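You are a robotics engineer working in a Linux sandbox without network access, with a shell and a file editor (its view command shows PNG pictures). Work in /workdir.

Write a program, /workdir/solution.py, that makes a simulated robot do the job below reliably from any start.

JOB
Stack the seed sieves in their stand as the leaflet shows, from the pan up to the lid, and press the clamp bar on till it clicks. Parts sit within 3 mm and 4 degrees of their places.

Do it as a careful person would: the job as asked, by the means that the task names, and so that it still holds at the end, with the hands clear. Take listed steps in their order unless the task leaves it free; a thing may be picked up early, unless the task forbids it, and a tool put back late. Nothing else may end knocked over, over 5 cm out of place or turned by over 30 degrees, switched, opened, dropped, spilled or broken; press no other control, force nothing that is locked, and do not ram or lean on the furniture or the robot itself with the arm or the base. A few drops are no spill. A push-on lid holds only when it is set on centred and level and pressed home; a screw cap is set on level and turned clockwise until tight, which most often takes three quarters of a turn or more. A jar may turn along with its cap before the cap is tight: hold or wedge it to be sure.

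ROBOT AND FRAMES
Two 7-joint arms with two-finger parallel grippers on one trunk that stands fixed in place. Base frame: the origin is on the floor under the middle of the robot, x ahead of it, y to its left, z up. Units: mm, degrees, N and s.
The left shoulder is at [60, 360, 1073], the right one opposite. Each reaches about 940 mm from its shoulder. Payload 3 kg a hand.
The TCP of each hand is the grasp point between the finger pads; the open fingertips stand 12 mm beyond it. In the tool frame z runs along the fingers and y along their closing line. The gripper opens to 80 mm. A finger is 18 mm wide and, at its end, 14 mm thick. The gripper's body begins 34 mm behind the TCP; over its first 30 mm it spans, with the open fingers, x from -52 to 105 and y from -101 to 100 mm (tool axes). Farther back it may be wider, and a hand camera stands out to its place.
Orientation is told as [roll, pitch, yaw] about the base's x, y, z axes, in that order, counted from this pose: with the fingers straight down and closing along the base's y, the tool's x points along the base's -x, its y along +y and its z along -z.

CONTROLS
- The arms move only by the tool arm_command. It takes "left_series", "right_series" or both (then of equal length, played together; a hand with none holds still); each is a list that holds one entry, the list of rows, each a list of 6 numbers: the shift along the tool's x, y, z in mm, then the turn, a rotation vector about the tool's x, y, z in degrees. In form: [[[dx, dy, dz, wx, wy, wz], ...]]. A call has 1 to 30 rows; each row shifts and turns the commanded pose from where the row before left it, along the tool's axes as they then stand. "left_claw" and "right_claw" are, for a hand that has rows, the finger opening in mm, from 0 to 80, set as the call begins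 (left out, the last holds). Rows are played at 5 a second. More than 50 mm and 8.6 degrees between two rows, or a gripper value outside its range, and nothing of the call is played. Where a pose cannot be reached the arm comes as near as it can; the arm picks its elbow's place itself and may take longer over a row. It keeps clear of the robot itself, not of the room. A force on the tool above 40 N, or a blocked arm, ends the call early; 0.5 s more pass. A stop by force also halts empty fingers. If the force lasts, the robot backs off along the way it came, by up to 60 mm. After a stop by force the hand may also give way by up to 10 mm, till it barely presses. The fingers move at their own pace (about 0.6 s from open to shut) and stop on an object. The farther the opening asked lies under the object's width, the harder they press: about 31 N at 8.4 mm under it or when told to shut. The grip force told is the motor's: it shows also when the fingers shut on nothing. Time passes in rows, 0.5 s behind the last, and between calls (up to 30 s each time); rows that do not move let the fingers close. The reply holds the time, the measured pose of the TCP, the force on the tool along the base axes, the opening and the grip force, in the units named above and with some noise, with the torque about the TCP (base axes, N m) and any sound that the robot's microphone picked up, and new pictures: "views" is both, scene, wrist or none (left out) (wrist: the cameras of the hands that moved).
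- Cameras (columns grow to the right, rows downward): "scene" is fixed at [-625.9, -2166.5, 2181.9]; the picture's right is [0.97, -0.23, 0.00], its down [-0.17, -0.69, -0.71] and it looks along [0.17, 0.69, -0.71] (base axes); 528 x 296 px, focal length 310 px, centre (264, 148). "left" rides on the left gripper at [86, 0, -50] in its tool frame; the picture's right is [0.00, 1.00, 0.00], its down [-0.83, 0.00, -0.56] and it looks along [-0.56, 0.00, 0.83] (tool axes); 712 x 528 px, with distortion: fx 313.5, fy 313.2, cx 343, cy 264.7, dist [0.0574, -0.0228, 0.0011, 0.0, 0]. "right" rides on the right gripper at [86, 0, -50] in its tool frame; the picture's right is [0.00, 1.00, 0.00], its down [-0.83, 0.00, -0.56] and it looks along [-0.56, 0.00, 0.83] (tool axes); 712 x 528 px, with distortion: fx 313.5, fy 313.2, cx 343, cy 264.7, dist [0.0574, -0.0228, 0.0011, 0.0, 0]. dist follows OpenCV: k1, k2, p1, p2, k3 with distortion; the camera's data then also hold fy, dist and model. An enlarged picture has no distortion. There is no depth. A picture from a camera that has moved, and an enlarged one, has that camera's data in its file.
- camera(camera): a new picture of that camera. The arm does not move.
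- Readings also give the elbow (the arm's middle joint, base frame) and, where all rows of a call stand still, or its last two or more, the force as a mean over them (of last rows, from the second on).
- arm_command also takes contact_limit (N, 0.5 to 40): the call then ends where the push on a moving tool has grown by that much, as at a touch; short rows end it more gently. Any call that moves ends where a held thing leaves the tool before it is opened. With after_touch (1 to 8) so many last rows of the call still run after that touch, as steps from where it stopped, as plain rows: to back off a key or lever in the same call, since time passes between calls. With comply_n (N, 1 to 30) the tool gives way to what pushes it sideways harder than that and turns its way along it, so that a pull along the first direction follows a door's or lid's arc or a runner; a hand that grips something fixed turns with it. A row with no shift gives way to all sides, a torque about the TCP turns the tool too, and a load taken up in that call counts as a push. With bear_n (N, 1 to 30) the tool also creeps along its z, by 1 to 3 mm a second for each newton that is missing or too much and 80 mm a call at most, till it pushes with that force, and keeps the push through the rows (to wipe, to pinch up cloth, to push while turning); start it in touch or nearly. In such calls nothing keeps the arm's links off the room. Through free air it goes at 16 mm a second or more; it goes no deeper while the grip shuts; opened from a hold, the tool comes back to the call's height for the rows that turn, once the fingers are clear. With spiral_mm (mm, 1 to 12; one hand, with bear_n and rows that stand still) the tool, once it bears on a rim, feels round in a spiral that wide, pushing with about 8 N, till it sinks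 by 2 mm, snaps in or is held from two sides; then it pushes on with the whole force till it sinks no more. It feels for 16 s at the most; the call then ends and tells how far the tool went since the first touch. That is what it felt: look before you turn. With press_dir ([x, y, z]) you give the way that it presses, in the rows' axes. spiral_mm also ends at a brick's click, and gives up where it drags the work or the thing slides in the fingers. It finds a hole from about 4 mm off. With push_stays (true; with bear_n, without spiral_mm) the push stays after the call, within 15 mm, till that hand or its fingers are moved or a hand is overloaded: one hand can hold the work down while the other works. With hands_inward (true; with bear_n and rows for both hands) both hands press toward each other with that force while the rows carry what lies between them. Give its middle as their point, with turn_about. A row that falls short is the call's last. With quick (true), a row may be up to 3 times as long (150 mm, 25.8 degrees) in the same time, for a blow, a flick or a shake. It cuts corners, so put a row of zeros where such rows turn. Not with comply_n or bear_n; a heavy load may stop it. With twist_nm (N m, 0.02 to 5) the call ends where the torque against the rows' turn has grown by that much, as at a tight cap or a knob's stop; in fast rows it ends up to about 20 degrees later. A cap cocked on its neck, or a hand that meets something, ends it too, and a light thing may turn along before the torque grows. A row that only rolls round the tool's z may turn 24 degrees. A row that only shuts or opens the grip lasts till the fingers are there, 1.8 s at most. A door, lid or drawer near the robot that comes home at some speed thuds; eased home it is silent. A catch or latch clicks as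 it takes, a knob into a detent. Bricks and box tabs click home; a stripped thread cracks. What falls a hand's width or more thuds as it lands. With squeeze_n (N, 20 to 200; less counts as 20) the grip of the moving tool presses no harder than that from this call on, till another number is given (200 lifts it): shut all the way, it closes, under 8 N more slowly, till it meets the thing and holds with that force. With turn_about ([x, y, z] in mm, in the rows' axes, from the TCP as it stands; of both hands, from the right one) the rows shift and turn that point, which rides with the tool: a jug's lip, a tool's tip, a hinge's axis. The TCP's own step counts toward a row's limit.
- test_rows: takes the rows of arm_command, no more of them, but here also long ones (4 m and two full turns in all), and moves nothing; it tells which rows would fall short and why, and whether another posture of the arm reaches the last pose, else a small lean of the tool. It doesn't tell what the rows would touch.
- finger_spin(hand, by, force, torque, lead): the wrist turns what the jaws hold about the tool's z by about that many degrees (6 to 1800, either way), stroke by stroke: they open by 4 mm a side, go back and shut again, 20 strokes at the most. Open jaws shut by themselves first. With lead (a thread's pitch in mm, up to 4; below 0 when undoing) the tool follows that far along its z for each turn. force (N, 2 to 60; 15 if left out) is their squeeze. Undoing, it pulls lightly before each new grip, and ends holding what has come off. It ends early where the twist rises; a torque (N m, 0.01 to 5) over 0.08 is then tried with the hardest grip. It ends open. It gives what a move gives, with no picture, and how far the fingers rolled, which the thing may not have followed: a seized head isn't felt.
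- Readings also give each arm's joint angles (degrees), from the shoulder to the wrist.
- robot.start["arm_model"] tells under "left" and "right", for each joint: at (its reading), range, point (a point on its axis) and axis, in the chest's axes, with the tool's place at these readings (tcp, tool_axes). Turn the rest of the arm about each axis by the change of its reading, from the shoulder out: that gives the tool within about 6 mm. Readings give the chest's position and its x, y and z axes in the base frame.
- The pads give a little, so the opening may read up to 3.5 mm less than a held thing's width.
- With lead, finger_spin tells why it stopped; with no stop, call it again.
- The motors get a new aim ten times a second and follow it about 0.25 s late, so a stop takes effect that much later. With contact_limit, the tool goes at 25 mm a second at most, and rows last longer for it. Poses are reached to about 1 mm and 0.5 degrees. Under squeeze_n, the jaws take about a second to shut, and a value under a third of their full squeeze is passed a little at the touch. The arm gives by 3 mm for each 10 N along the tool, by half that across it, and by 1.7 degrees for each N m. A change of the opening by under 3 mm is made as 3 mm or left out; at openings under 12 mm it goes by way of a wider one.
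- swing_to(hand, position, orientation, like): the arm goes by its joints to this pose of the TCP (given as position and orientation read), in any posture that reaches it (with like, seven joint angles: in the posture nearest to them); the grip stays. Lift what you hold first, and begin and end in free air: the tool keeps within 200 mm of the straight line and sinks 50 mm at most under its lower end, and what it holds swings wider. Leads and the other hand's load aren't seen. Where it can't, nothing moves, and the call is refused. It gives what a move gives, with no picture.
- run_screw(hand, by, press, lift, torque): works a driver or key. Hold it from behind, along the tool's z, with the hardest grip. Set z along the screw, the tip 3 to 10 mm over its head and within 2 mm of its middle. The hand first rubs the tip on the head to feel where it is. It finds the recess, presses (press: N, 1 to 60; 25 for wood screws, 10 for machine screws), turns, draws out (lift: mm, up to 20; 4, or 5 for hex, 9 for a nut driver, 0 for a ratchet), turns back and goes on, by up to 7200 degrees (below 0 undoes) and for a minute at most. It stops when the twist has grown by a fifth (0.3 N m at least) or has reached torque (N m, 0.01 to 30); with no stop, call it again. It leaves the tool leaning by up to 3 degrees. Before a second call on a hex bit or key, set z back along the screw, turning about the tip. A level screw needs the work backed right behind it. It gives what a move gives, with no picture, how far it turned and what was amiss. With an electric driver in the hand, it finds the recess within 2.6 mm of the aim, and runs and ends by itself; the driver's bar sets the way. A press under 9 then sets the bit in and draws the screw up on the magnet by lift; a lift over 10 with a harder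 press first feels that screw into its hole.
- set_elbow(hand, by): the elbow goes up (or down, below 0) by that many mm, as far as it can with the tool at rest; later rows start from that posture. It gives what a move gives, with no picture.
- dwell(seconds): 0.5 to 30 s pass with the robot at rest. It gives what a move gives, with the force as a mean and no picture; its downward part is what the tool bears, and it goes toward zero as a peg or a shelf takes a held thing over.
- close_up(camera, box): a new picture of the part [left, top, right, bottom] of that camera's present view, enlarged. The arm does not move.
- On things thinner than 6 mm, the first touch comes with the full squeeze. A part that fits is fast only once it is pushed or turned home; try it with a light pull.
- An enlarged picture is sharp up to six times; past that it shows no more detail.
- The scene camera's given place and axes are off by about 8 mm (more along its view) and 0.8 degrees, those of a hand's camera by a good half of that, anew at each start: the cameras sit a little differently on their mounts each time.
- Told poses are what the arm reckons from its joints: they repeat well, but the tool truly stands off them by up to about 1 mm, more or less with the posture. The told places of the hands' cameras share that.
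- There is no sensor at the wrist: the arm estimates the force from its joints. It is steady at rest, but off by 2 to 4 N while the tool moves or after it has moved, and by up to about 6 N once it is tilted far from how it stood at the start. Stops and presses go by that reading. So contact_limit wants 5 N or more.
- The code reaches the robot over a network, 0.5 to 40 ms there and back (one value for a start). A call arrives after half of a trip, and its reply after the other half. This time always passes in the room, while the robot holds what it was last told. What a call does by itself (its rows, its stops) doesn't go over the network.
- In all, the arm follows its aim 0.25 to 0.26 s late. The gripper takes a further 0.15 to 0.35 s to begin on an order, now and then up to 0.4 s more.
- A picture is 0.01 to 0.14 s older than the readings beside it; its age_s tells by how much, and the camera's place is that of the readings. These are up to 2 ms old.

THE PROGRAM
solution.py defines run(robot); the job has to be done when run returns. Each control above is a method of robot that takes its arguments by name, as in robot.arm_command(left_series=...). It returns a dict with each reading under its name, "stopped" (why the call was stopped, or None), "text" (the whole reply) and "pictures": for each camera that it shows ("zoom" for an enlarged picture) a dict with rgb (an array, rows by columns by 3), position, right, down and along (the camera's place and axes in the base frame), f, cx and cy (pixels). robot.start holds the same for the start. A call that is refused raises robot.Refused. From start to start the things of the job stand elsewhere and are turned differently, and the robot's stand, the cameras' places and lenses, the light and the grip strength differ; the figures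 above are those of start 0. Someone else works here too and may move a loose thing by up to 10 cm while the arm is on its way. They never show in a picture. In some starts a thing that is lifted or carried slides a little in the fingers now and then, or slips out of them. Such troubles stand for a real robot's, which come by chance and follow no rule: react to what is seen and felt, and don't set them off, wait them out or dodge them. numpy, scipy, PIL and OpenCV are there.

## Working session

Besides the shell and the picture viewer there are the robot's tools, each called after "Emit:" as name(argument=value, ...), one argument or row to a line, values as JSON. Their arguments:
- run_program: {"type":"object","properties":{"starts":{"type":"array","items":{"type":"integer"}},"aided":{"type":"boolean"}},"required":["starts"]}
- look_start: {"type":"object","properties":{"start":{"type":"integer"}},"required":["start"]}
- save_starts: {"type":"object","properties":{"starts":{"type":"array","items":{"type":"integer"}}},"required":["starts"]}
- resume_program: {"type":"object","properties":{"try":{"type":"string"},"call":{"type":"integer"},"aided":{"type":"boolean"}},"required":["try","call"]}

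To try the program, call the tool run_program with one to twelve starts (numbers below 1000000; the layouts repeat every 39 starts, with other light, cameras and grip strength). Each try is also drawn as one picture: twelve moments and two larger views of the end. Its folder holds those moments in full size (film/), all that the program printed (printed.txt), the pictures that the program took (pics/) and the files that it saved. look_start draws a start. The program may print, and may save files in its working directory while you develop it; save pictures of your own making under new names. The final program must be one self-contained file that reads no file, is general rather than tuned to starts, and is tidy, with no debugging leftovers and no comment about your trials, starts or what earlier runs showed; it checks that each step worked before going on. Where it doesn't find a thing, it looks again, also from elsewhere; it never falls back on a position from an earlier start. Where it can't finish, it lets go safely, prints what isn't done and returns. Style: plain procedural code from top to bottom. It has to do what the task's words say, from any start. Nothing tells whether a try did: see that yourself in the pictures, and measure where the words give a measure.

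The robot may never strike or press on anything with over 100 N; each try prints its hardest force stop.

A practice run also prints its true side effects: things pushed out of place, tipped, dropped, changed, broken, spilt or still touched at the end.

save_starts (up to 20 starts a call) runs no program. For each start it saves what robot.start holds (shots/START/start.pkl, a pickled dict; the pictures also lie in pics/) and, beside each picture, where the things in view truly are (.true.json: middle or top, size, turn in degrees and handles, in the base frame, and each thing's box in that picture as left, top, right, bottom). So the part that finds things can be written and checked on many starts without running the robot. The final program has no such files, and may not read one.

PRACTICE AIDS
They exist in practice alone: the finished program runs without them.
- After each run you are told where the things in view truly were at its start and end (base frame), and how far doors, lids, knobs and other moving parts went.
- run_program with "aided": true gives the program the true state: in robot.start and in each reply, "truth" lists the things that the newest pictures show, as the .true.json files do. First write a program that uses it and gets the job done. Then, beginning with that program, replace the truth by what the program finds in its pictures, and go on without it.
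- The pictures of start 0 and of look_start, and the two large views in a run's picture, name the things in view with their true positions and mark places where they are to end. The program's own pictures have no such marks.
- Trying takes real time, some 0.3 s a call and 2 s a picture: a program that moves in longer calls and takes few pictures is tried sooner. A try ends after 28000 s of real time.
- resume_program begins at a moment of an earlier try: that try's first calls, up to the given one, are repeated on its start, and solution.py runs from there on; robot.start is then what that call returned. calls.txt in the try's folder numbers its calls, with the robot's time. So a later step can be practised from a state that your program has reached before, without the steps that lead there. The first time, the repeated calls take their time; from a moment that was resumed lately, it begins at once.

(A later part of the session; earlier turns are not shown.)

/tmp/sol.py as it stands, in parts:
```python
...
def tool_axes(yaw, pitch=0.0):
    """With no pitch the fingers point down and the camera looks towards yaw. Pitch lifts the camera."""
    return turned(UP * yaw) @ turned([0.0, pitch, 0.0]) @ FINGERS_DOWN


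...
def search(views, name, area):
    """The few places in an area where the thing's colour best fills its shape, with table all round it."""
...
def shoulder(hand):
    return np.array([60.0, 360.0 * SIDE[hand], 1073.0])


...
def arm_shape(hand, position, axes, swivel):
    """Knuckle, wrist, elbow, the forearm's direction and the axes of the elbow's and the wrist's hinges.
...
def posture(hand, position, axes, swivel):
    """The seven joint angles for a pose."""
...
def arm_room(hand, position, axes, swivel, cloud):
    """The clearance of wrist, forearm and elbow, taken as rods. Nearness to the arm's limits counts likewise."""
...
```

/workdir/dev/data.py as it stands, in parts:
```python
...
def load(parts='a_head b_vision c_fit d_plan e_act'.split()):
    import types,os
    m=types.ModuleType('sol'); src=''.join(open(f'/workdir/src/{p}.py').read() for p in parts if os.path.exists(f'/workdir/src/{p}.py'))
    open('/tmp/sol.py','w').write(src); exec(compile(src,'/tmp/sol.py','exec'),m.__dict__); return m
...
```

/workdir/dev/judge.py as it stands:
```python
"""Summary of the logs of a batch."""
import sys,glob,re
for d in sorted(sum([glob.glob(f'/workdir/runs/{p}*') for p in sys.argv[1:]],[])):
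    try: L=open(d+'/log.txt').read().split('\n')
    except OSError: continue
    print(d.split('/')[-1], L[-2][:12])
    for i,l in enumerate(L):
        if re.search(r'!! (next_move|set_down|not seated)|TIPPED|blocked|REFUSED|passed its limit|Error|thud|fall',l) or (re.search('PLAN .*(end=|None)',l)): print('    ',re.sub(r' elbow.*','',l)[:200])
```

View /workdir/view/m.png

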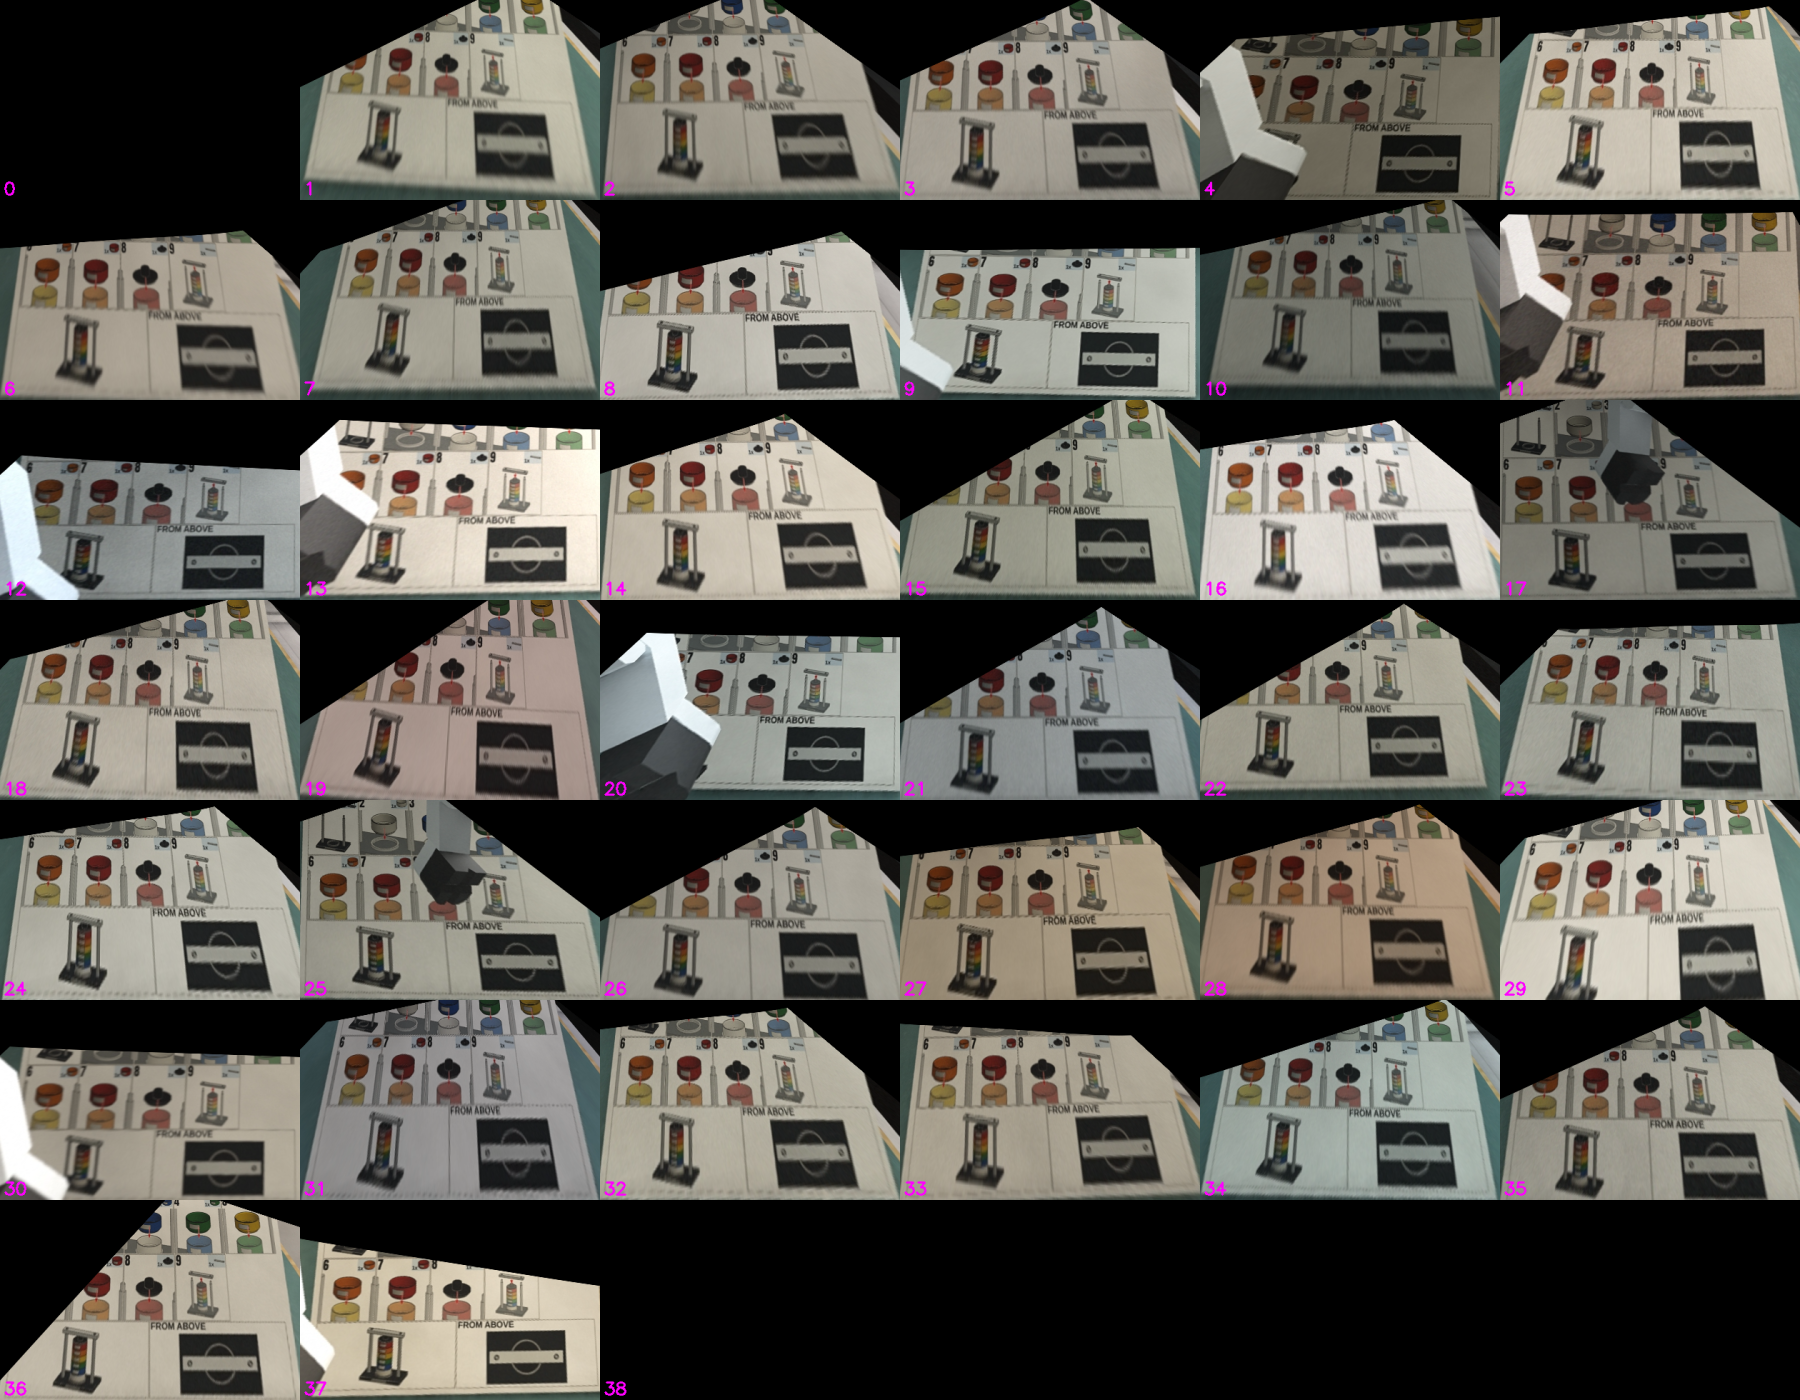

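Emit:
run_program(
  starts=[285,286,287,288,289,290,291,292,293,294,295,296],
  aided=false,
)

```text
start 285: the program ran to its end; ended at 637 s after 267 calls; force stops 0; side effects: none; picture: runs/032_start285/film.png
truly, at the start (base frame, mm): sieve stand middle [557.0, -100.0, 832.0], turned -174.0 degrees; seed pan middle [512.0, -255.0, 753.0], turned 114.0 degrees; blue sieve middle [840.0, 49.0, 753.0], turned 162.0 degrees; green sieve middle [316.0, 26.0, 753.0], turned -45.0 degrees; yellow sieve middle [784.0, -74.0, 753.0], turned -145.0 degrees; orange sieve middle [447.0, 44.0, 753.0], turned -7.0 degrees; red sieve middle [579.0, 12.0, 753.0], turned -72.0 degrees; sieve lid middle [262.0, -245.0, 753.0], turned -5.0 degrees; clamp bar middle [404.0, -133.0, 746.0], turned -90.0 degrees; leaflet middle [580.0, -439.0, 873.0], turned -178.0 degrees
truly, at the end (base frame, mm): sieve stand middle [557.0, -100.0, 832.0], turned -174.0 degrees; seed pan middle [557.0, -100.0, 767.0], turned 116.0 degrees; blue sieve middle [557.0, -100.0, 788.0], turned -174.0 degrees; green sieve middle [558.0, -100.0, 809.0], turned -174.0 degrees; yellow sieve middle [558.0, -100.0, 830.0], turned -173.0 degrees; orange sieve middle [558.0, -100.0, 851.0], turned -174.0 degrees; red sieve middle [558.0, -100.0, 872.0], turned -177.0 degrees; sieve lid middle [558.0, -100.0, 893.0], turned -9.0 degrees; clamp bar middle [557.0, -100.0, 913.0], turned 6.0 degrees
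The sieves are stacked and the bar has clicked home.

start 286: the program ran to its end; ended at 618 s after 271 calls; force stops 0; side effects: none; picture: runs/032_start286/film.png
truly, at the start (base frame, mm): sieve stand middle [694.0, -176.0, 832.0], turned -1.0 degrees; seed pan middle [296.0, -140.0, 753.0], turned 106.0 degrees; blue sieve middle [798.0, 81.0, 753.0], turned -99.0 degrees; green sieve middle [709.0, 71.0, 753.0], turned -149.0 degrees; yellow sieve middle [754.0, -33.0, 753.0], turned 156.0 degrees; orange sieve middle [556.0, -6.0, 753.0], turned -145.0 degrees; red sieve middle [871.0, -28.0, 753.0], turned -120.0 degrees; sieve lid middle [348.0, 54.0, 753.0], turned 67.0 degrees; clamp bar middle [424.0, -142.0, 746.0], turned 76.0 degrees; leaflet middle [536.0, -366.0, 873.0], turned -179.0 degrees
truly, at the end (base frame, mm): sieve stand middle [695.0, -176.0, 832.0], turned -1.0 degrees; seed pan middle [694.0, -175.0, 767.0], turned 111.0 degrees; blue sieve middle [695.0, -175.0, 788.0], turned 180.0 degrees; green sieve middle [695.0, -175.0, 809.0], turned 180.0 degrees; yellow sieve middle [695.0, -175.0, 830.0], turned 179.0 degrees; orange sieve middle [695.0, -176.0, 851.0], turned 179.0 degrees; red sieve middle [695.0, -175.0, 872.0], turned 179.0 degrees; sieve lid middle [694.0, -176.0, 893.0], turned 65.0 degrees; clamp bar middle [695.0, -176.0, 913.0], turned -1.0 degrees
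pan: it slipped out of the fingers
The sieves are stacked and the bar has clicked home.

start 287: the program ran to its end; ended at 491 s after 219 calls; force stops 0; side effects: none; picture: runs/032_start287/film.png
truly, at the start (base frame, mm): sieve stand middle [537.0, -11.0, 832.0], turned -177.0 degrees; seed pan middle [509.0, 112.0, 753.0], turned 77.0 degrees; blue sieve middle [718.0, 3.0, 753.0], turned 58.0 degrees; green sieve middle [496.0, -137.0, 753.0], turned -96.0 degrees; yellow sieve middle [827.0, -47.0, 753.0], turned -103.0 degrees; orange sieve middle [398.0, -148.0, 753.0], turned -14.0 degrees; red sieve middle [718.0, 157.0, 753.0], turned 27.0 degrees; sieve lid middle [588.0, -133.0, 753.0], turned 17.0 degrees; clamp bar middle [339.0, -21.0, 746.0], turned -44.0 degrees; leaflet middle [504.0, -336.0, 873.0], turned 179.0 degrees
truly, at the end (base frame, mm): sieve stand middle [537.0, -11.0, 832.0], turned -177.0 degrees; seed pan middle [537.0, -12.0, 767.0], turned 77.0 degrees; blue sieve middle [537.0, -12.0, 788.0], turned -177.0 degrees; green sieve middle [538.0, -11.0, 809.0], turned -177.0 degrees; yellow sieve middle [538.0, -12.0, 830.0], turned -177.0 degrees; orange sieve middle [537.0, -12.0, 851.0], turned -177.0 degrees; red sieve middle [538.0, -11.0, 872.0], turned -176.0 degrees; sieve lid middle [538.0, -10.0, 893.0], turned 17.0 degrees; clamp bar middle [537.0, -11.0, 913.0], turned 3.0 degrees
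The sieves are stacked and the bar has clicked home.

start 288: the program ran to its end; ended at 470 s after 224 calls; force stops 0; side effects: none; picture: runs/032_start288/film.png
truly, at the start (base frame, mm): sieve stand middle [476.0, -11.0, 832.0], turned -175.0 degrees; seed pan middle [303.0, -49.0, 753.0], turned 178.0 degrees; blue sieve middle [752.0, 80.0, 753.0], turned -153.0 degrees; green sieve middle [330.0, 42.0, 753.0], turned -85.0 degrees; yellow sieve middle [734.0, -70.0, 753.0], turned 144.0 degrees; orange sieve middle [633.0, -86.0, 753.0], turned 64.0 degrees; red sieve middle [442.0, 118.0, 753.0], turned 151.0 degrees; sieve lid middle [624.0, 105.0, 753.0], turned -82.0 degrees; clamp bar middle [339.0, -130.0, 746.0], turned 18.0 degrees; leaflet middle [606.0, -325.0, 873.0], turned 170.0 degrees
truly, at the end (base frame, mm): sieve stand middle [476.0, -11.0, 832.0], turned -175.0 degrees; seed pan middle [476.0, -11.0, 767.0], turned -177.0 degrees; blue sieve middle [476.0, -11.0, 788.0], turned -174.0 degrees; green sieve middle [476.0, -11.0, 809.0], turned -175.0 degrees; yellow sieve middle [477.0, -11.0, 830.0], turned -175.0 degrees; orange sieve middle [476.0, -12.0, 851.0], turned -175.0 degrees; red sieve middle [477.0, -12.0, 872.0], turned -174.0 degrees; sieve lid middle [476.0, -12.0, 893.0], turned -83.0 degrees; clamp bar middle [476.0, -11.0, 913.0], turned 6.0 degrees
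pan: it is not where it was
The sieves are stacked and the bar has clicked home.

start 289: the program ran to its end; ended at 556 s after 251 calls; force stops 0; side effects: none; picture: runs/032_start289/film.png
truly, at the start (base frame, mm): sieve stand middle [524.0, -7.0, 832.0], turned 173.0 degrees; seed pan middle [338.0, 72.0, 753.0], turned -85.0 degrees; blue sieve middle [854.0, 76.0, 753.0], turned 113.0 degrees; green sieve middle [430.0, 141.0, 753.0], turned -34.0 degrees; yellow sieve middle [630.0, 137.0, 753.0], turned -96.0 degrees; orange sieve middle [527.0, -154.0, 753.0], turned -24.0 degrees; red sieve middle [680.0, -30.0, 753.0], turned 19.0 degrees; sieve lid middle [648.0, -142.0, 753.0], turned -103.0 degrees; clamp bar middle [386.0, -122.0, 746.0], turned -174.0 degrees; leaflet middle [509.0, -335.0, 873.0], turned -175.0 degrees
truly, at the end (base frame, mm): sieve stand middle [524.0, -7.0, 832.0], turned 173.0 degrees; seed pan middle [524.0, -8.0, 767.0], turned -97.0 degrees; blue sieve middle [524.0, -8.0, 788.0], turned -7.0 degrees; green sieve middle [524.0, -7.0, 809.0], turned -7.0 degrees; yellow sieve middle [524.0, -6.0, 830.0], turned -8.0 degrees; orange sieve middle [524.0, -7.0, 851.0], turned -7.0 degrees; red sieve middle [525.0, -6.0, 872.0], turned -7.0 degrees; sieve lid middle [524.0, -6.0, 893.0], turned -103.0 degrees; clamp bar middle [524.0, -7.0, 913.0], turned 173.0 degrees
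pan: it slipped out of the fingers
The sieves are stacked and the bar has clicked home.

start 290: the simulator could not run this start; take another

start 291: the program ran to its end; ended at 605 s after 282 calls; force stops 0; side effects: none; picture: runs/032_start291/film.png
truly, at the start (base frame, mm): sieve stand middle [570.0, -18.0, 832.0], turned 180.0 degrees; seed pan middle [558.0, 108.0, 753.0], turned -46.0 degrees; blue sieve middle [811.0, 66.0, 753.0], turned 94.0 degrees; green sieve middle [675.0, 144.0, 753.0], turned -54.0 degrees; yellow sieve middle [716.0, -81.0, 753.0], turned -149.0 degrees; orange sieve middle [580.0, -127.0, 753.0], turned 26.0 degrees; red sieve middle [707.0, 49.0, 753.0], turned 85.0 degrees; sieve lid middle [388.0, 25.0, 753.0], turned -124.0 degrees; clamp bar middle [411.0, -151.0, 746.0], turned -18.0 degrees; leaflet middle [636.0, -307.0, 873.0], turned 179.0 degrees
truly, at the end (base frame, mm): sieve stand middle [570.0, -18.0, 832.0], turned 180.0 degrees; seed pan middle [571.0, -18.0, 767.0], turned -49.0 degrees; blue sieve middle [570.0, -18.0, 788.0], turned 180.0 degrees; green sieve middle [570.0, -18.0, 809.0], turned -180.0 degrees; yellow sieve middle [570.0, -19.0, 830.0], turned -180.0 degrees; orange sieve middle [569.0, -19.0, 851.0], turned -180.0 degrees; red sieve middle [569.0, -18.0, 872.0], turned -180.0 degrees; sieve lid middle [570.0, -17.0, 893.0], turned -124.0 degrees; clamp bar middle [570.0, -18.0, 913.0], turned 0.0 degrees
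green: it is not where it was
red: it slipped out of the fingers
The sieves are stacked and the bar has clicked home.

start 292: the program ran to its end; ended at 485 s after 220 calls; force stops 0; side effects: none; picture: runs/032_start292/film.png
truly, at the start (base frame, mm): sieve stand middle [527.0, 9.0, 832.0], turned 167.0 degrees; seed pan middle [319.0, -137.0, 753.0], turned 106.0 degrees; blue sieve middle [752.0, 35.0, 753.0], turned -11.0 degrees; yellow sieve middle [854.0, 92.0, 753.0], turned -91.0 degrees; orange sieve middle [676.0, -69.0, 753.0], turned -60.0 degrees; red sieve middle [774.0, -88.0, 753.0], turned -117.0 degrees; sieve lid middle [534.0, 157.0, 753.0], turned -37.0 degrees; clamp bar middle [455.0, -113.0, 746.0], turned -164.0 degrees; leaflet middle [653.0, -311.0, 873.0], turned 166.0 degrees
truly, at the end (base frame, mm): sieve stand middle [527.0, 9.0, 832.0], turned 167.0 degrees; seed pan middle [528.0, 8.0, 767.0], turned 105.0 degrees; blue sieve middle [528.0, 9.0, 788.0], turned -14.0 degrees; green sieve middle [528.0, 9.0, 809.0], turned -14.0 degrees; yellow sieve middle [528.0, 9.0, 830.0], turned -14.0 degrees; orange sieve middle [527.0, 9.0, 851.0], turned -13.0 degrees; red sieve middle [528.0, 9.0, 872.0], turned -13.0 degrees; sieve lid middle [527.0, 9.0, 893.0], turned -36.0 degrees; clamp bar middle [527.0, 9.0, 913.0], turned 167.0 degrees
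The sieves are stacked and the bar has clicked home.

start 293: the program ran to its end; ended at 515 s after 232 calls; force stops 0; side effects: none; picture: runs/032_start293/film.png
truly, at the start (base frame, mm): sieve stand middle [526.0, -60.0, 832.0], turned 179.0 degrees; seed pan middle [538.0, -193.0, 753.0], turned -72.0 degrees; blue sieve middle [721.0, -103.0, 753.0], turned 105.0 degrees; green sieve middle [556.0, 52.0, 753.0], turned -73.0 degrees; yellow sieve middle [815.0, -6.0, 753.0], turned 68.0 degrees; orange sieve middle [671.0, 87.0, 753.0], turned 110.0 degrees; red sieve middle [710.0, -4.0, 753.0], turned -87.0 degrees; sieve lid middle [359.0, -165.0, 753.0], turned -42.0 degrees; clamp bar middle [401.0, 43.0, 746.0], turned 172.0 degrees; leaflet middle [572.0, -390.0, 873.0], turned 178.0 degrees
truly, at the end (base frame, mm): sieve stand middle [527.0, -60.0, 832.0], turned 179.0 degrees; seed pan middle [527.0, -60.0, 767.0], turned -70.0 degrees; blue sieve middle [528.0, -59.0, 788.0], turned 180.0 degrees; green sieve middle [527.0, -60.0, 809.0], turned 180.0 degrees; yellow sieve middle [527.0, -60.0, 830.0], turned 180.0 degrees; orange sieve middle [526.0, -60.0, 851.0], turned 180.0 degrees; red sieve middle [526.0, -61.0, 872.0], turned 180.0 degrees; sieve lid middle [527.0, -61.0, 893.0], turned -42.0 degrees; clamp bar middle [527.0, -60.0, 913.0], turned 179.0 degrees
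The sieves are stacked and the bar has clicked home.

start 294: the program ran to its end; ended at 575 s after 239 calls; force stops 0; side effects: none; picture: runs/032_start294/film.png
truly, at the start (base frame, mm): sieve stand middle [576.0, -19.0, 832.0], turned -133.0 degrees; seed pan middle [382.0, 105.0, 753.0], turned -171.0 degrees; blue sieve middle [758.0, -107.0, 753.0], turned -166.0 degrees; green sieve middle [372.0, -41.0, 753.0], turned 13.0 degrees; yellow sieve middle [819.0, 81.0, 753.0], turned -126.0 degrees; orange sieve middle [646.0, 132.0, 753.0], turned 62.0 degrees; red sieve middle [876.0, -42.0, 753.0], turned -123.0 degrees; sieve lid middle [496.0, 151.0, 753.0], turned 43.0 degrees; clamp bar middle [455.0, -4.0, 746.0], turned -87.0 degrees; leaflet middle [537.0, -338.0, 873.0], turned 170.0 degrees
truly, at the end (base frame, mm): sieve stand middle [576.0, -19.0, 832.0], turned -133.0 degrees; seed pan middle [576.0, -19.0, 767.0], turned -171.0 degrees; blue sieve middle [576.0, -20.0, 788.0], turned -132.0 degrees; green sieve middle [576.0, -20.0, 809.0], turned -132.0 degrees; yellow sieve middle [576.0, -20.0, 830.0], turned -133.0 degrees; orange sieve middle [577.0, -19.0, 851.0], turned -132.0 degrees; red sieve middle [576.0, -19.0, 872.0], turned -133.0 degrees; sieve lid middle [576.0, -19.0, 893.0], turned 43.0 degrees; clamp bar middle [576.0, -19.0, 913.0], turned -132.0 degrees
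The sieves are stacked and the bar has clicked home.

start 295: the program ran to its end; ended at 865 s after 367 calls; force stops 0; side effects: none; picture: runs/032_start295/film.png
truly, at the start (base frame, mm): sieve stand middle [556.0, 6.0, 832.0], turned -16.0 degrees; seed pan middle [560.0, 141.0, 753.0], turned -95.0 degrees; blue sieve middle [719.0, -111.0, 753.0], turned 96.0 degrees; green sieve middle [296.0, 57.0, 753.0], turned -2.0 degrees; yellow sieve middle [731.0, -13.0, 753.0], turned -169.0 degrees; orange sieve middle [681.0, 143.0, 753.0], turned -70.0 degrees; red sieve middle [836.0, 62.0, 753.0], turned -70.0 degrees; sieve lid middle [355.0, -50.0, 753.0], turned -164.0 degrees; clamp bar middle [499.0, -142.0, 746.0], turned 3.0 degrees; leaflet middle [545.0, -339.0, 873.0], turned 170.0 degrees
truly, at the end (base frame, mm): sieve stand middle [556.0, 6.0, 832.0], turned -16.0 degrees; seed pan middle [556.0, 6.0, 767.0], turned -94.0 degrees; blue sieve middle [556.0, 6.0, 788.0], turned -16.0 degrees; green sieve middle [556.0, 5.0, 809.0], turned -15.0 degrees; yellow sieve middle [555.0, 6.0, 830.0], turned -16.0 degrees; orange sieve middle [555.0, 7.0, 851.0], turned -15.0 degrees; red sieve middle [556.0, 6.0, 872.0], turned -16.0 degrees; sieve lid middle [555.0, 6.0, 893.0], turned -164.0 degrees; clamp bar middle [556.0, 6.0, 913.0], turned -16.0 degrees
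blue: it slipped out of the fingers
green: it slipped out of the fingers
red: it slipped out of the fingers
bar: it slipped out of the fingers
bar: it slipped out of the fingers
The sieves are stacked and the bar has clicked home.

start 296: the program ran to its end; ended at 583 s after 254 calls; force stops 0; side effects: none; picture: runs/032_start296/film.png
truly, at the start (base frame, mm): sieve stand middle [433.0, -93.0, 832.0], turned -179.0 degrees; seed pan middle [291.0, 111.0, 753.0], turned 27.0 degrees; blue sieve middle [614.0, -3.0, 753.0], turned -40.0 degrees; green sieve middle [395.0, 60.0, 753.0], turned -52.0 degrees; yellow sieve middle [839.0, -101.0, 753.0], turned 15.0 degrees; orange sieve middle [738.0, 37.0, 753.0], turned -86.0 degrees; red sieve middle [570.0, 100.0, 753.0], turned 84.0 degrees; sieve lid middle [653.0, -111.0, 753.0], turned -159.0 degrees; clamp bar middle [482.0, 120.0, 746.0], turned -88.0 degrees; leaflet middle [667.0, -310.0, 873.0], turned -171.0 degrees
truly, at the end (base frame, mm): sieve stand middle [433.0, -93.0, 832.0], turned -179.0 degrees; seed pan middle [434.0, -93.0, 767.0], turned 24.0 degrees; blue sieve middle [434.0, -93.0, 788.0], turned 180.0 degrees; green sieve middle [433.0, -93.0, 809.0], turned -179.0 degrees; yellow sieve middle [433.0, -94.0, 830.0], turned -180.0 degrees; orange sieve middle [433.0, -93.0, 851.0], turned -179.0 degrees; red sieve middle [433.0, -94.0, 872.0], turned -179.0 degrees; sieve lid middle [433.0, -93.0, 893.0], turned -158.0 degrees; clamp bar middle [433.0, -93.0, 913.0], turned 0.0 degrees
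yellow: the hand did not get there
The sieves are stacked and the bar has clicked home.
```

```bash
cd /workdir && python3 dev/judge.py 032 | grep -v 'PLAN bar'; ls runs/032_start290 2>&1; grep -n 'PLAN red' runs/032_start285/log.txt; awk '/PLAN red/{f=1} f' runs/032_start285/log.txt | grep -v 'fit ' | sed 's/ elbow.*//' | cut -c1-190 | tail -n +14 | head -75
```

```text
032_start285  637.5 END
032_start286  617.8 END
       88.3 !! next_move it slipped out of the fingers
      376.0 !! not seated yellow {centre=[694.4 -174.6 816.4] yaw=None label=100.00}
032_start287  490.7 END
032_start288  470.0 END
       68.9 TIPPED pan [310.6 -51.1 749.0] up [1.7 2.2 9.6] merit 0.21 raised 0.00 1 
       68.9 !! next_move it is not where it was
032_start289  555.7 END
       72.8       #26 r 12  -> [337.8 70.8 973.7] [-0.1 0.2 140.0] F [1.4 -0.6 0.5] w 31.30 stopped in row 10 (right hand): the held thing left the tool; the commanded pose is now th thud
       75.1 !! next_move it slipped out of the fingers
032_start291  605.3 END
      203.8 !! next_move it is not where it was
      436.0       #194 l 12  -> [706.5 48.9 996.0] [0.2 -0.2 -140.0] F [0.3 1.4 -0.4] w 33.10 stopped in row 11 (left hand): the held thing left the tool; the commanded pose is now the thud
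      438.5 !! next_move it slipped out of the fingers
032_start292  484.8 END
032_start293  514.9 END
032_start294  575.2 END
032_start295  864.5 END
      125.2       #51 r 12  -> [718.2 -111.4 1007.9] [0.0 0.1 132.0] F [1.0 0.7 -1.0] w 9.00 stopped in row 11 (right hand): the held thing left the tool; the commanded pose is now th thud
      127.8 !! next_move it slipped out of the fingers
      233.5       #99 r 12  -> [295.8 56.6 967.8] [0.0 -0.2 41.0] F [2.4 -0.5 -2.1] w 5.90 stopped in row 9 (right hand): the held thing left the tool; the commanded pose is now the thud
      235.9 !! next_move it slipped out of the fingers
      482.1 !! set_down it slipped out of the fingers
      482.1 !! next_move it slipped out of the fingers
      683.7 !! set_down it slipped out of the fingers
      683.7 !! next_move it slipped out of the fingers
      742.8 !! set_down it slipped out of the fingers
      742.8 !! next_move it slipped out of the fingers
032_start296  583.3 END
      269.0 !! set_down the hand did not get there
      269.0 !! next_move the hand did not get there
ls: cannot access 'runs/032_start290': No such file or directory
348: 343.6 PLAN red {merit=11.95 hand=right yaw=318.00 pitch=0.00 point=[578.7 12.7 764.0] put=215.63 opening=72.00} 0.10
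359: 358.6 PLAN red {merit=11.92 hand=right yaw=318.00 pitch=0.00 point=[578.5 12.2 764.0] put=215.63 opening=72.00} 0.11
 362.6    label 199.00 this 199.00
 362.6 refine red {centre=[578.2 12.4 740.0] yaw=None label=199.00} [5.1 0.4 -0.7 0.1 0.2 -0.2]
 362.6       #152 r 1 {right_claw=0.00} -> [579.0 12.9 764.4] [0.3 -0.1 -42.0] F [0.5 0.3 0.6] w 57.10  
 364.4    label 241.00 this 241.00
 364.4       #153 r 12  -> [578.7 12.0 1040.2] [-0.2 0.0 -42.0] F [0.5 -0.2 0.8] w 57.10  
 367.3       #154 swing r -> [556.3 -100.2 1039.7] [0.1 -0.1 -144.4] J (23 4 5 118 0 58 -188) w 57.10  
 374.3       #155 r 4  -> [556.7 -99.9 985.8] [0.1 0.0 -144.5] F [-0.1 -0.5 0.3] w 57.10  
 375.6       #156 picture right
 375.6    label 240.00 this 266.00
 375.6    held {name=red centre=[1.0 -0.4 24.0] opening=72.00 label=240.00 seen=True} 
 375.6       #157 r 2 {contact_limit=9.00} -> [556.1 -100.1 900.7] [0.0 -1.1 -144.5] F [0.9 -1.0 1.2] w 57.10  
 379.8       #158 picture right
 379.8    label 240.00 this 239.00
 379.8    held {name=red centre=[1.3 -0.1 23.5] opening=72.00 label=240.00 seen=True} 
 379.8    aim [558.5 -99.2 859.0]  consensus 
 379.8       #159 r 1 {contact_limit=9.00} -> [557.4 -99.5 892.5] [0.0 -1.1 -144.5] F [0.0 -1.1 1.2] w 57.10  
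 380.9       #160 r 10 {contact_limit=6.00} -> [558.9 -98.9 883.6] [0.1 -0.7 -143.9] F [1.5 -0.3 2.2] w 57.10 stopped in row 10 (right hand): the force on the tool changed by as much as was 
 383.4 touch_down left 1.04
 383.4       #161 r 1 {right_claw=72.00} -> [558.3 -99.2 883.5] [0.0 -1.2 -143.9] F [1.7 -1.0 0.5] w 71.90  
 384.5       #162 r 3  -> [558.2 -99.6 949.4] [0.0 -1.2 -143.9] F [-0.5 -0.9 0.8] w 71.90  
 385.6       #163 picture right
 385.6    label 94.00 this 94.00
 385.6 SEATED red {centre=[557.8 -98.4 858.1] yaw=None label=94.00}
 385.6 PLAN lid {merit=14.67 hand=left yaw=52.00 pitch=15.00 point=[262.0 -245.9 766.5] put=52.00 spot=[720.0 30.0 740.0] opening=45.00} 4.71
 385.6       #164 r 4  -> [557.9 -100.1 1040.3] [0.0 -1.2 -143.9] F [0.6 0.5 0.5] w 71.90  
 394.2       #165 swing r -> [539.6 -350.4 1299.6] [0.0 -0.1 89.8] J (2 -12 -1 98 0 94 -88) w 71.90  
 397.3       #166 swing l -> [261.4 -245.9 1039.6] [-0.1 15.0 51.9] J (65 13 4 108 15 52 112) w 71.90  
 402.7       #167 l 4  -> [262.4 -245.9 985.5] [-0.1 15.0 51.8] F [-0.6 -0.3 0.5] w 71.90  
 404.0       #168 l 1 {left_claw=45.00} -> [262.4 -245.9 985.5] [-0.1 15.0 51.8] F [-0.6 -0.4 0.5] w 44.90  
 405.3       #169 l 4 {contact_limit=9.00} -> [261.4 -245.8 831.9] [0.3 14.8 52.4] F [-0.2 -1.1 1.0] w 44.90  
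 411.9       #170 picture left
 411.9 ANY lid [261.9 -245.1 740.5] up [0.0 -0.0 10.0] merit 1.07 raised 0.00 1 
 411.9 refine lid {centre=[261.9 -245.2 740.0] yaw=None} [-5.3 2.4 -0.3 -0.3 -0.2 -0.3]
 411.9 PLAN lid {merit=13.67 hand=left yaw=52.00 pitch=15.00 point=[261.9 -245.2 766.5] put=52.00 spot=[720.0 30.0 740.0] opening=45.00} 5.03
 411.9       #171 l 1 {contact_limit=9.00} -> [261.8 -245.2 791.1] [-0.1 14.9 51.8] F [0.4 -1.4 1.7] w 44.90  
 419.3       #172 l 1 {contact_limit=9.00} -> [261.5 -245.0 767.0] [0.0 15.2 52.1] F [0.0 -1.0 1.2] w 44.90  
 420.8       #173 picture left
 420.8 refine lid {centre=[262.1 -245.3 740.0] yaw=None} [-5.3 2.4 -0.1 -0.3 -0.2 -0.3]
 420.8       #174 l 1 {left_claw=0.00} -> [261.5 -245.0 767.2] [0.0 15.2 52.1] F [0.1 -1.0 1.3] w 18.00  
 422.8       #175 l 11  -> [262.0 -245.3 1039.2] [0.1 15.2 52.1] F [-0.9 -0.1 -0.3] w 18.00  
 425.5       #176 swing l -> [709.7 34.6 1039.8] [0.1 15.1 51.9] J (24 38 -1 67 15 79 71) w 18.30  
 427.4       #177 l 4  -> [720.1 28.8 984.9] [-0.3 15.4 52.2] F [-0.5 -1.4 0.1] w 18.30  
 428.8       #178 l 5 {contact_limit=9.00} -> [719.4 31.1 785.3] [0.2 15.2 51.9] F [-0.6 -1.7 1.0] w 18.30  
 437.3       #179 l 15 {contact_limit=6.00} -> [720.9 29.7 770.7] [0.1 15.2 51.9] F [0.1 -0.7 0.1] w 18.30 stopped in row 15 (left hand): the force on the tool changed by as much as was aske
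 440.7       #180 l 6 {contact_limit=6.00} -> [719.8 29.8 770.7] [0.0 15.1 51.9] F [0.3 -0.2 0.5] w 18.30 stopped in row 4 (left hand): the force on the tool changed by as much as was asked;
 442.0 touch_down left 3.50
 442.0       #181 l 1 {left_claw=45.00} -> [719.8 29.8 770.6] [0.0 15.1 51.9] F [0.5 -0.3 0.2] w 45.20  
 443.1       #182 l 3  -> [719.3 29.6 835.8] [0.0 15.1 51.9] F [-1.3 -1.4 -1.2] w 45.20  
 444.2 PLAN lid {merit=10.10 hand=left yaw=0.00 pitch=0.00 point=[720.0 30.0 765.0] put=359.63 opening=45.00} 0.25
 444.2       #183 l 9  -> [719.7 30.2 1040.6] [0.0 15.1 51.9] F [-0.4 -1.6 -0.6] w 45.20  
 446.8       #184 swing l -> [719.9 29.9 1040.8] [0.0 -0.1 -0.1] J (25 38 3 68 -2 74 27) w 45.20  
 448.6       #185 l 4  -> [719.8 29.8 984.3] [0.0 0.0 0.1] F [-1.1 -0.7 2.0] w 45.20  
 449.9       #186 l 4 {contact_limit=9.00} -> [720.1 29.8 831.2] [0.0 0.0 0.1] F [0.3 -0.8 0.6] w 45.20  
 456.6       #187 picture left
 456.6 ANY lid [720.1 29.9 740.4] up [0.0 0.0 10.0] merit 1.13 raised 0.00 1 
 456.6 refine lid {centre=[720.0 29.9 740.0] yaw=None} [-5.2 2.4 -0.1 -0.3 -0.2 -0.3]
 456.6 PLAN lid {merit=10.10 hand=left yaw=0.00 pitch=0.00 point=[720.0 29.9 765.0] put=359.63 opening=45.00} 0.26
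 456.6       #188 l 1 {contact_limit=9.00} -> [720.5 30.0 789.5] [0.0 0.0 0.1] F [0.0 -1.2 1.5] w 45.20  
 459.2       #189 l 1 {contact_limit=9.00} -> [719.4 30.5 764.9] [0.0 0.0 0.1] F [0.0 0.2 1.5] w 45.20  
 460.7       #190 picture left
 460.7 refine lid {centre=[720.3 29.5 740.0] yaw=None} [-5.3 2.4 -0.1 -0.3 -0.2 -0.3]
 460.7       #191 l 1 {left_claw=0.00} -> [719.4 30.5 764.9] [0.0 0.0 -0.3] F [-0.1 0.5 1.4] w 18.60  
 462.4       #192 l 12  -> [719.3 30.2 1040.1] [0.0 0.0 -0.3] F [0.4 -0.7 -0.9] w 18.60  
 465.4       #193 swing l -> [556.7 -99.4 1040.0] [0.0 0.0 -0.3] J (42 24 1 90 0 66 43) w 18.60  
 467.4       #194 l 4  -> [555.3 -100.2 984.8] [0.0 0.0 -0.3] F [1.2 0.1 0.8] w 18.60  
 469.5       #195 picture left
 469.5    held {name=lid centre=[-0.0 -0.1 24.9] opening=45.00 seen=True} 
 469.5       #196 l 2 {contact_limit=9.00} -> [556.3 -99.3 923.3] [0.0 0.0 -0.3] F [0.2 0.5 1.1] w 18.30  
 472.7       #197 picture left
 472.7    held {name=lid centre=[0.4 -0.0 29.3] opening=45.00 seen=True} 
 472.7    aim [556.9 -99.8 880.0]  consensus 
 472.7       #198 l 1 {contact_limit=9.00} -> [556.8 -100.2 919.3] [0.3 -0.4 -0.3] F [-0.1 1.1 1.2] w 18.30  
 473.7       #199 l 10 {contact_limit=6.00} -> [557.3 -100.5 909.3] [-0.2 -0.6 -0.3] F [0.6 0.0 1.9] w 18.30 stopped in row 10 (left hand): the force on the tool changed by as much as was as
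 476.4 touch_down left 0.01
 476.4       #200 l 1 {left_claw=45.00} -> [557.1 -100.7 909.3] [-0.4 -0.3 -0.4] F [1.3 0.2 0.8] w 45.20  
```

```bash
cd /workdir && grep -B22 '!! next_move' runs/032_start296/log.txt | grep -v 'fit ' | cut -c1-260
```

```text
 249.1 ANY yellow [839.3 -101.6 738.4] up [-0.0 0.0 10.0] merit 1.08 raised 0.00 1 
 249.1    label 284.00 this 284.00
 249.1 refine yellow {centre=[839.3 -101.4 740.0] yaw=None label=284.00} [-0.6 1.5 -2.8 0.0 0.1 0.4]
 249.1 PLAN yellow {merit=16.71 hand=right yaw=156.00 pitch=15.00 point=[833.8 -98.9 765.5] put=196.00 spot=[330.0 -240.0 740.0] opening=72.00} 3.83
 249.1       #98 r 1 {contact_limit=9.00} -> [834.1 -98.8 790.5] [0.0 14.8 156.0] F [0.7 -1.7 -0.5] w 71.90   elbow (364 -247 1112)
 255.2       #99 r 1 {contact_limit=9.00} -> [833.8 -98.7 764.6] [-0.4 15.0 155.9] F [2.9 0.6 -0.9] w 71.90   elbow (366 -247 1094)
 256.8       #100 picture right
 256.8    label 284.00 this 284.00
 256.8 refine yellow {centre=[839.5 -101.8 740.0] yaw=None label=284.00} [-0.6 1.6 -3.0 0.1 0.1 0.4]
 256.8       #101 r 1 {right_claw=0.00} -> [834.2 -98.7 766.1] [-0.4 15.2 155.9] F [1.3 0.3 0.1] w 57.40   elbow (366 -247 1095)
 258.6    label 128.00 this 128.00
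 258.6       #102 r 11  -> [834.0 -98.3 1038.5] [0.4 15.3 156.1] F [1.3 -1.9 -0.2] w 57.40   elbow (340 -252 1202)
 261.5       #103 swing r -> [323.8 -241.8 1039.9] [0.2 15.2 -163.9] J (5 -64 24 174 25 54 -189) w 57.40   elbow (-191 -350 1282)
 265.8       #104 r 4  -> [325.8 -240.6 1006.7] [-0.3 15.0 -164.1] F [0.9 -0.5 1.8] w 57.40   elbow (-200 -225 1217)
 266.9       #105 r 2  -> [326.5 -240.0 1004.8] [-0.3 15.0 -164.0] F [0.8 0.2 1.9] w 57.40   elbow (-199 -225 1219)
 267.6       #106 r 2  -> [326.2 -239.8 1002.8] [0.0 14.8 -164.4] F [-0.5 0.5 -0.9] w 57.40   elbow (-199 -225 1219)
 268.3       #107 r 2  -> [326.9 -239.2 1001.1] [0.1 14.8 -164.4] F [0.4 -2.3 -0.3] w 57.40   elbow (-198 -225 1220)
 269.0 !! set_down the hand did not get there
 269.0 !! next_move the hand did not get there
```

```bash
cd /workdir && grep -A16 '!! next_move' runs/032_start296/log.txt | grep -v 'fit ' | cut -c1-200 | head -14; cat > /tmp/a.py <<'EOF'
import sys; sys.path.insert(0,'dev')
from data import *
S=load()
np.set_printoptions(precision=0,suppress=True)
for z in (765.5,870,985,1000,1040):
  for sw in (0,30):
    p=np.array([325.,-241,z]); ax=S.tool_axes(196,15)
    k,w,e,f,eh,wh=S.arm_shape('right',p,ax,sw)
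    print(z,sw,'knuckle',k,'wrist',w,'span',np.linalg.norm(w-S.shoulder('right')).round(),'elbow',e,np.array(S.posture('right',p,ax,sw)),S.arm_room('right',p,ax,sw,np.zeros((1,3))))
EOF
python3 /tmp/a.py; grep -h 'swing' runs/0[23]*/log.txt | grep -o 'J ([-0-9 ]*)' | awk '{print $5}' | sort -n | uniq -c | tail -12
```

```text
 269.0 !! next_move the hand did not get there
 269.0       #108 r 2  -> [326.7 -239.1 1039.9] [0.0 14.7 -164.4] F [0.4 -0.2 -0.6] w 57.40   elbow (-200 -218 1211)
 270.0       #109 swing r -> [798.3 -112.6 1040.1] [-0.3 15.2 155.9] J (21 39 -1 70 -11 61 -131) w 57.40   elbow (305 -266 1267)
 273.9       #110 r 5  -> [834.2 -99.1 984.3] [0.5 15.2 156.1] F [1.0 -1.0 -0.1] w 57.40   elbow (341 -252 1200)
 275.6       #111 r 5 {contact_limit=9.00} -> [834.4 -98.0 784.7] [-0.2 15.1 155.9] F [-0.3 -0.1 -0.8] w 57.40   elbow (364 -247 1108)
 284.1       #112 r 16 {contact_limit=6.00} -> [835.2 -97.3 765.6] [-0.1 15.6 156.0] F [1.5 -0.1 4.3] w 57.40   elbow (365 -246 1092)
 287.8 touch_down left -0.50
 287.8       #113 r 1 {right_claw=72.00} -> [835.0 -97.4 765.5] [-0.1 15.6 156.0] F [1.8 0.0 -1.4] w 72.30   elbow (365 -246 1092)
 289.2       #114 r 3  -> [834.7 -97.5 826.0] [0.3 15.4 156.1] F [-0.1 -0.5 -1.6] w 72.30   elbow (360 -248 1136)
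 290.3       #115 r 9  -> [834.6 -98.4 1041.1] [-0.4 15.4 155.9] F [2.2 -0.8 -0.5] w 72.30   elbow (340 -256 1205)
 292.8       #116 swing r -> [419.5 -100.1 1130.2] [-0.1 21.8 9.9] J (33 -7 -1 116 8 92 21) w 72.30   elbow (95 -339 1397)
 297.1       #117 r 1 {right_claw=80.00} -> [419.4 -100.2 1130.2] [-0.1 21.8 10.0] F [0.0 -2.4 -0.5] w 79.90   elbow (95 -339 1397)
 298.2       #118 picture right
 298.2       #119 swing r -> [600.0 -169.7 1100.2] [0.2 12.0 100.0] J (28 5 -5 108 -12 70 -73) w 79.90   elbow (159 -316 1381)
765.5 0 knuckle [ 273. -256.  965.] wrist [ 359. -252.  988.] span 329.0 elbow [ 220. -302. 1352.] [  20.   17.   -0.  153. -163.    5.  -13.] -119.45882226558035
765.5 30 knuckle [ 273. -256.  965.] wrist [ 241. -174.  963.] span 282.0 elbow [  57. -133. 1307.] [108.  34. -55. 162. 129.  22.  96.] 15.098893235909372
870 0 knuckle [ 273. -256. 1070.] wrist [ 190. -238. 1050.] span 179.0 elbow [  60. -360. 1399.] [  43.  -15.   -0.  180.   53.   -5. -207.] -190.7221910420446
870 30 knuckle [ 273. -256. 1070.] wrist [ 197. -215. 1053.] span 201.0 elbow [ -52. -241. 1356.] [ -18.  -32.   71.  176.   83.   21. -223.] -169.4552196249484
985 0 knuckle [ 273. -256. 1185.] wrist [ 198. -295. 1163.] span 177.0 elbow [-124. -447. 1328.] [  25.  -53.    0. -180.   -3.   38. -169.] -193.13307512153114
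985 30 knuckle [ 273. -256. 1185.] wrist [ 189. -261. 1163.] span 185.0 elbow [-171. -334. 1302.] [   4.  -58.   31.  179.   34.   44. -192.] -184.59260136884538
1000 0 knuckle [ 273. -256. 1200.] wrist [ 198. -295. 1178.] span 185.0 elbow [-133. -452. 1320.] [  25.  -55.   -0.  179.   -3.   42. -169.] -185.09009051433821
1000 30 knuckle [ 273. -256. 1200.] wrist [ 189. -263. 1178.] span 192.0 elbow [-179. -337. 1294.] [   4.  -60.   29.  178.   31.   47. -191.] -177.72910616458384
1040 0 knuckle [ 273. -256. 1240.] wrist [ 198. -294. 1218.] span 210.0 elbow [-148. -459. 1304.] [  26.  -60.    0.  174.   -3.   50. -170.] -159.88059899653038
1040 30 knuckle [ 273. -256. 1240.] wrist [ 189. -266. 1217.] span 215.0 elbow [-191. -341. 1281.] [   4.  -64.   24.  173.   25.   55. -189.] -154.56236118273796
      4 155
      7 156
      6 157
      6 158
     15 159
      5 160
      2 161
      2 164
      1 165
      1 167
      1 169
      1 174
```

```bash
cd /workdir && cat > /tmp/a.py <<'EOF'
import sys,re; sys.path.insert(0,'dev')
from data import *
S=load(); R=[]
for f in sorted(glob.glob('runs/0[123]*/log.txt')):
    L=open(f).read().split('\n')
    for i,l in enumerate(L):
        m=re.search(r'swing ([lr]) -> \[([^\]]*)\] \[([^\]]*)\] J \(([^)]*)\)',l)
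        if not m: continue
        h={'l':'left','r':'right'}[m[1]]; p=np.array(m[2].split(),float); o=np.array(m[3].split(),float); J=np.array(m[4].split(),float)
        if abs(p[2]-1040)>5 or J[3]<148: continue
        ax=S.tool_axes(o[2],o[1]); d=[]
        for z in (1040,870):
          for sw in (0,30):
            w=S.arm_shape(h,np.append(p[:2],z),ax,sw)[1]; d.append(round(np.linalg.norm((w-S.shoulder(h))[:2])))
        R.append((d,f[5:-8],h,p[:2].round().tolist(),o[1:].round().tolist(),J[3],any('!!' in x or 'blocked' in x for x in L[i:i+7])))
for r in sorted(R)[:22]: print(*r)
EOF
python3 /tmp/a.py
```

```text
[150, 158, 175, 198] 032_start296 right [324.0, -242.0] [15.0, -164.0] 174.0 True
[151, 137, 217, 237] 029_start207 right [384.0, -367.0] [55.0, 140.0] 158.0 True
[158, 146, 222, 236] 029_start207 right [384.0, -370.0] [55.0, 136.0] 159.0 True
[158, 146, 222, 237] 029_start207 right [385.0, -370.0] [55.0, 136.0] 159.0 True
[159, 146, 222, 237] 029_start207 right [385.0, -371.0] [55.0, 136.0] 159.0 True
[159, 146, 222, 237] 029_start207 right [385.0, -370.0] [55.0, 136.0] 159.0 True
[159, 147, 222, 237] 029_start207 right [385.0, -370.0] [55.0, 136.0] 159.0 True
[160, 147, 223, 237] 029_start207 right [386.0, -370.0] [55.0, 136.0] 159.0 True
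[160, 147, 223, 238] 029_start207 right [386.0, -369.0] [55.0, 136.0] 159.0 True
[160, 148, 223, 237] 029_start207 right [385.0, -370.0] [55.0, 136.0] 159.0 True
[160, 148, 223, 237] 029_start207 right [385.0, -370.0] [55.0, 136.0] 159.0 True
[160, 148, 223, 237] 029_start207 right [386.0, -370.0] [55.0, 136.0] 159.0 True
[160, 148, 223, 237] 029_start207 right [386.0, -370.0] [55.0, 136.0] 159.0 True
[161, 148, 223, 237] 029_start207 right [386.0, -370.0] [55.0, 136.0] 159.0 True
[162, 149, 224, 239] 029_start207 right [387.0, -369.0] [55.0, 136.0] 158.0 True
[189, 205, 205, 264] 027_start176 right [358.0, -166.0] [-25.0, 40.0] 169.0 False
[197, 203, 211, 215] 026_start179 right [355.0, -265.0] [15.0, 140.0] 167.0 False
[199, 198, 247, 206] 018_start119 right [284.0, -108.0] [30.0, 178.0] 168.0 True
[208, 213, 221, 223] 031_start280 right [294.0, -148.0] [15.0, 160.0] 165.0 False
[217, 227, 219, 246] 027_start176 right [331.0, -212.0] [5.0, -72.0] 161.0 False
[217, 229, 256, 264] 032_start295 left [325.0, 124.0] [15.0, 140.0] 164.0 False
[221, 229, 221, 244] 027_start176 right [330.0, -210.0] [0.0, -121.0] 159.0 False
```

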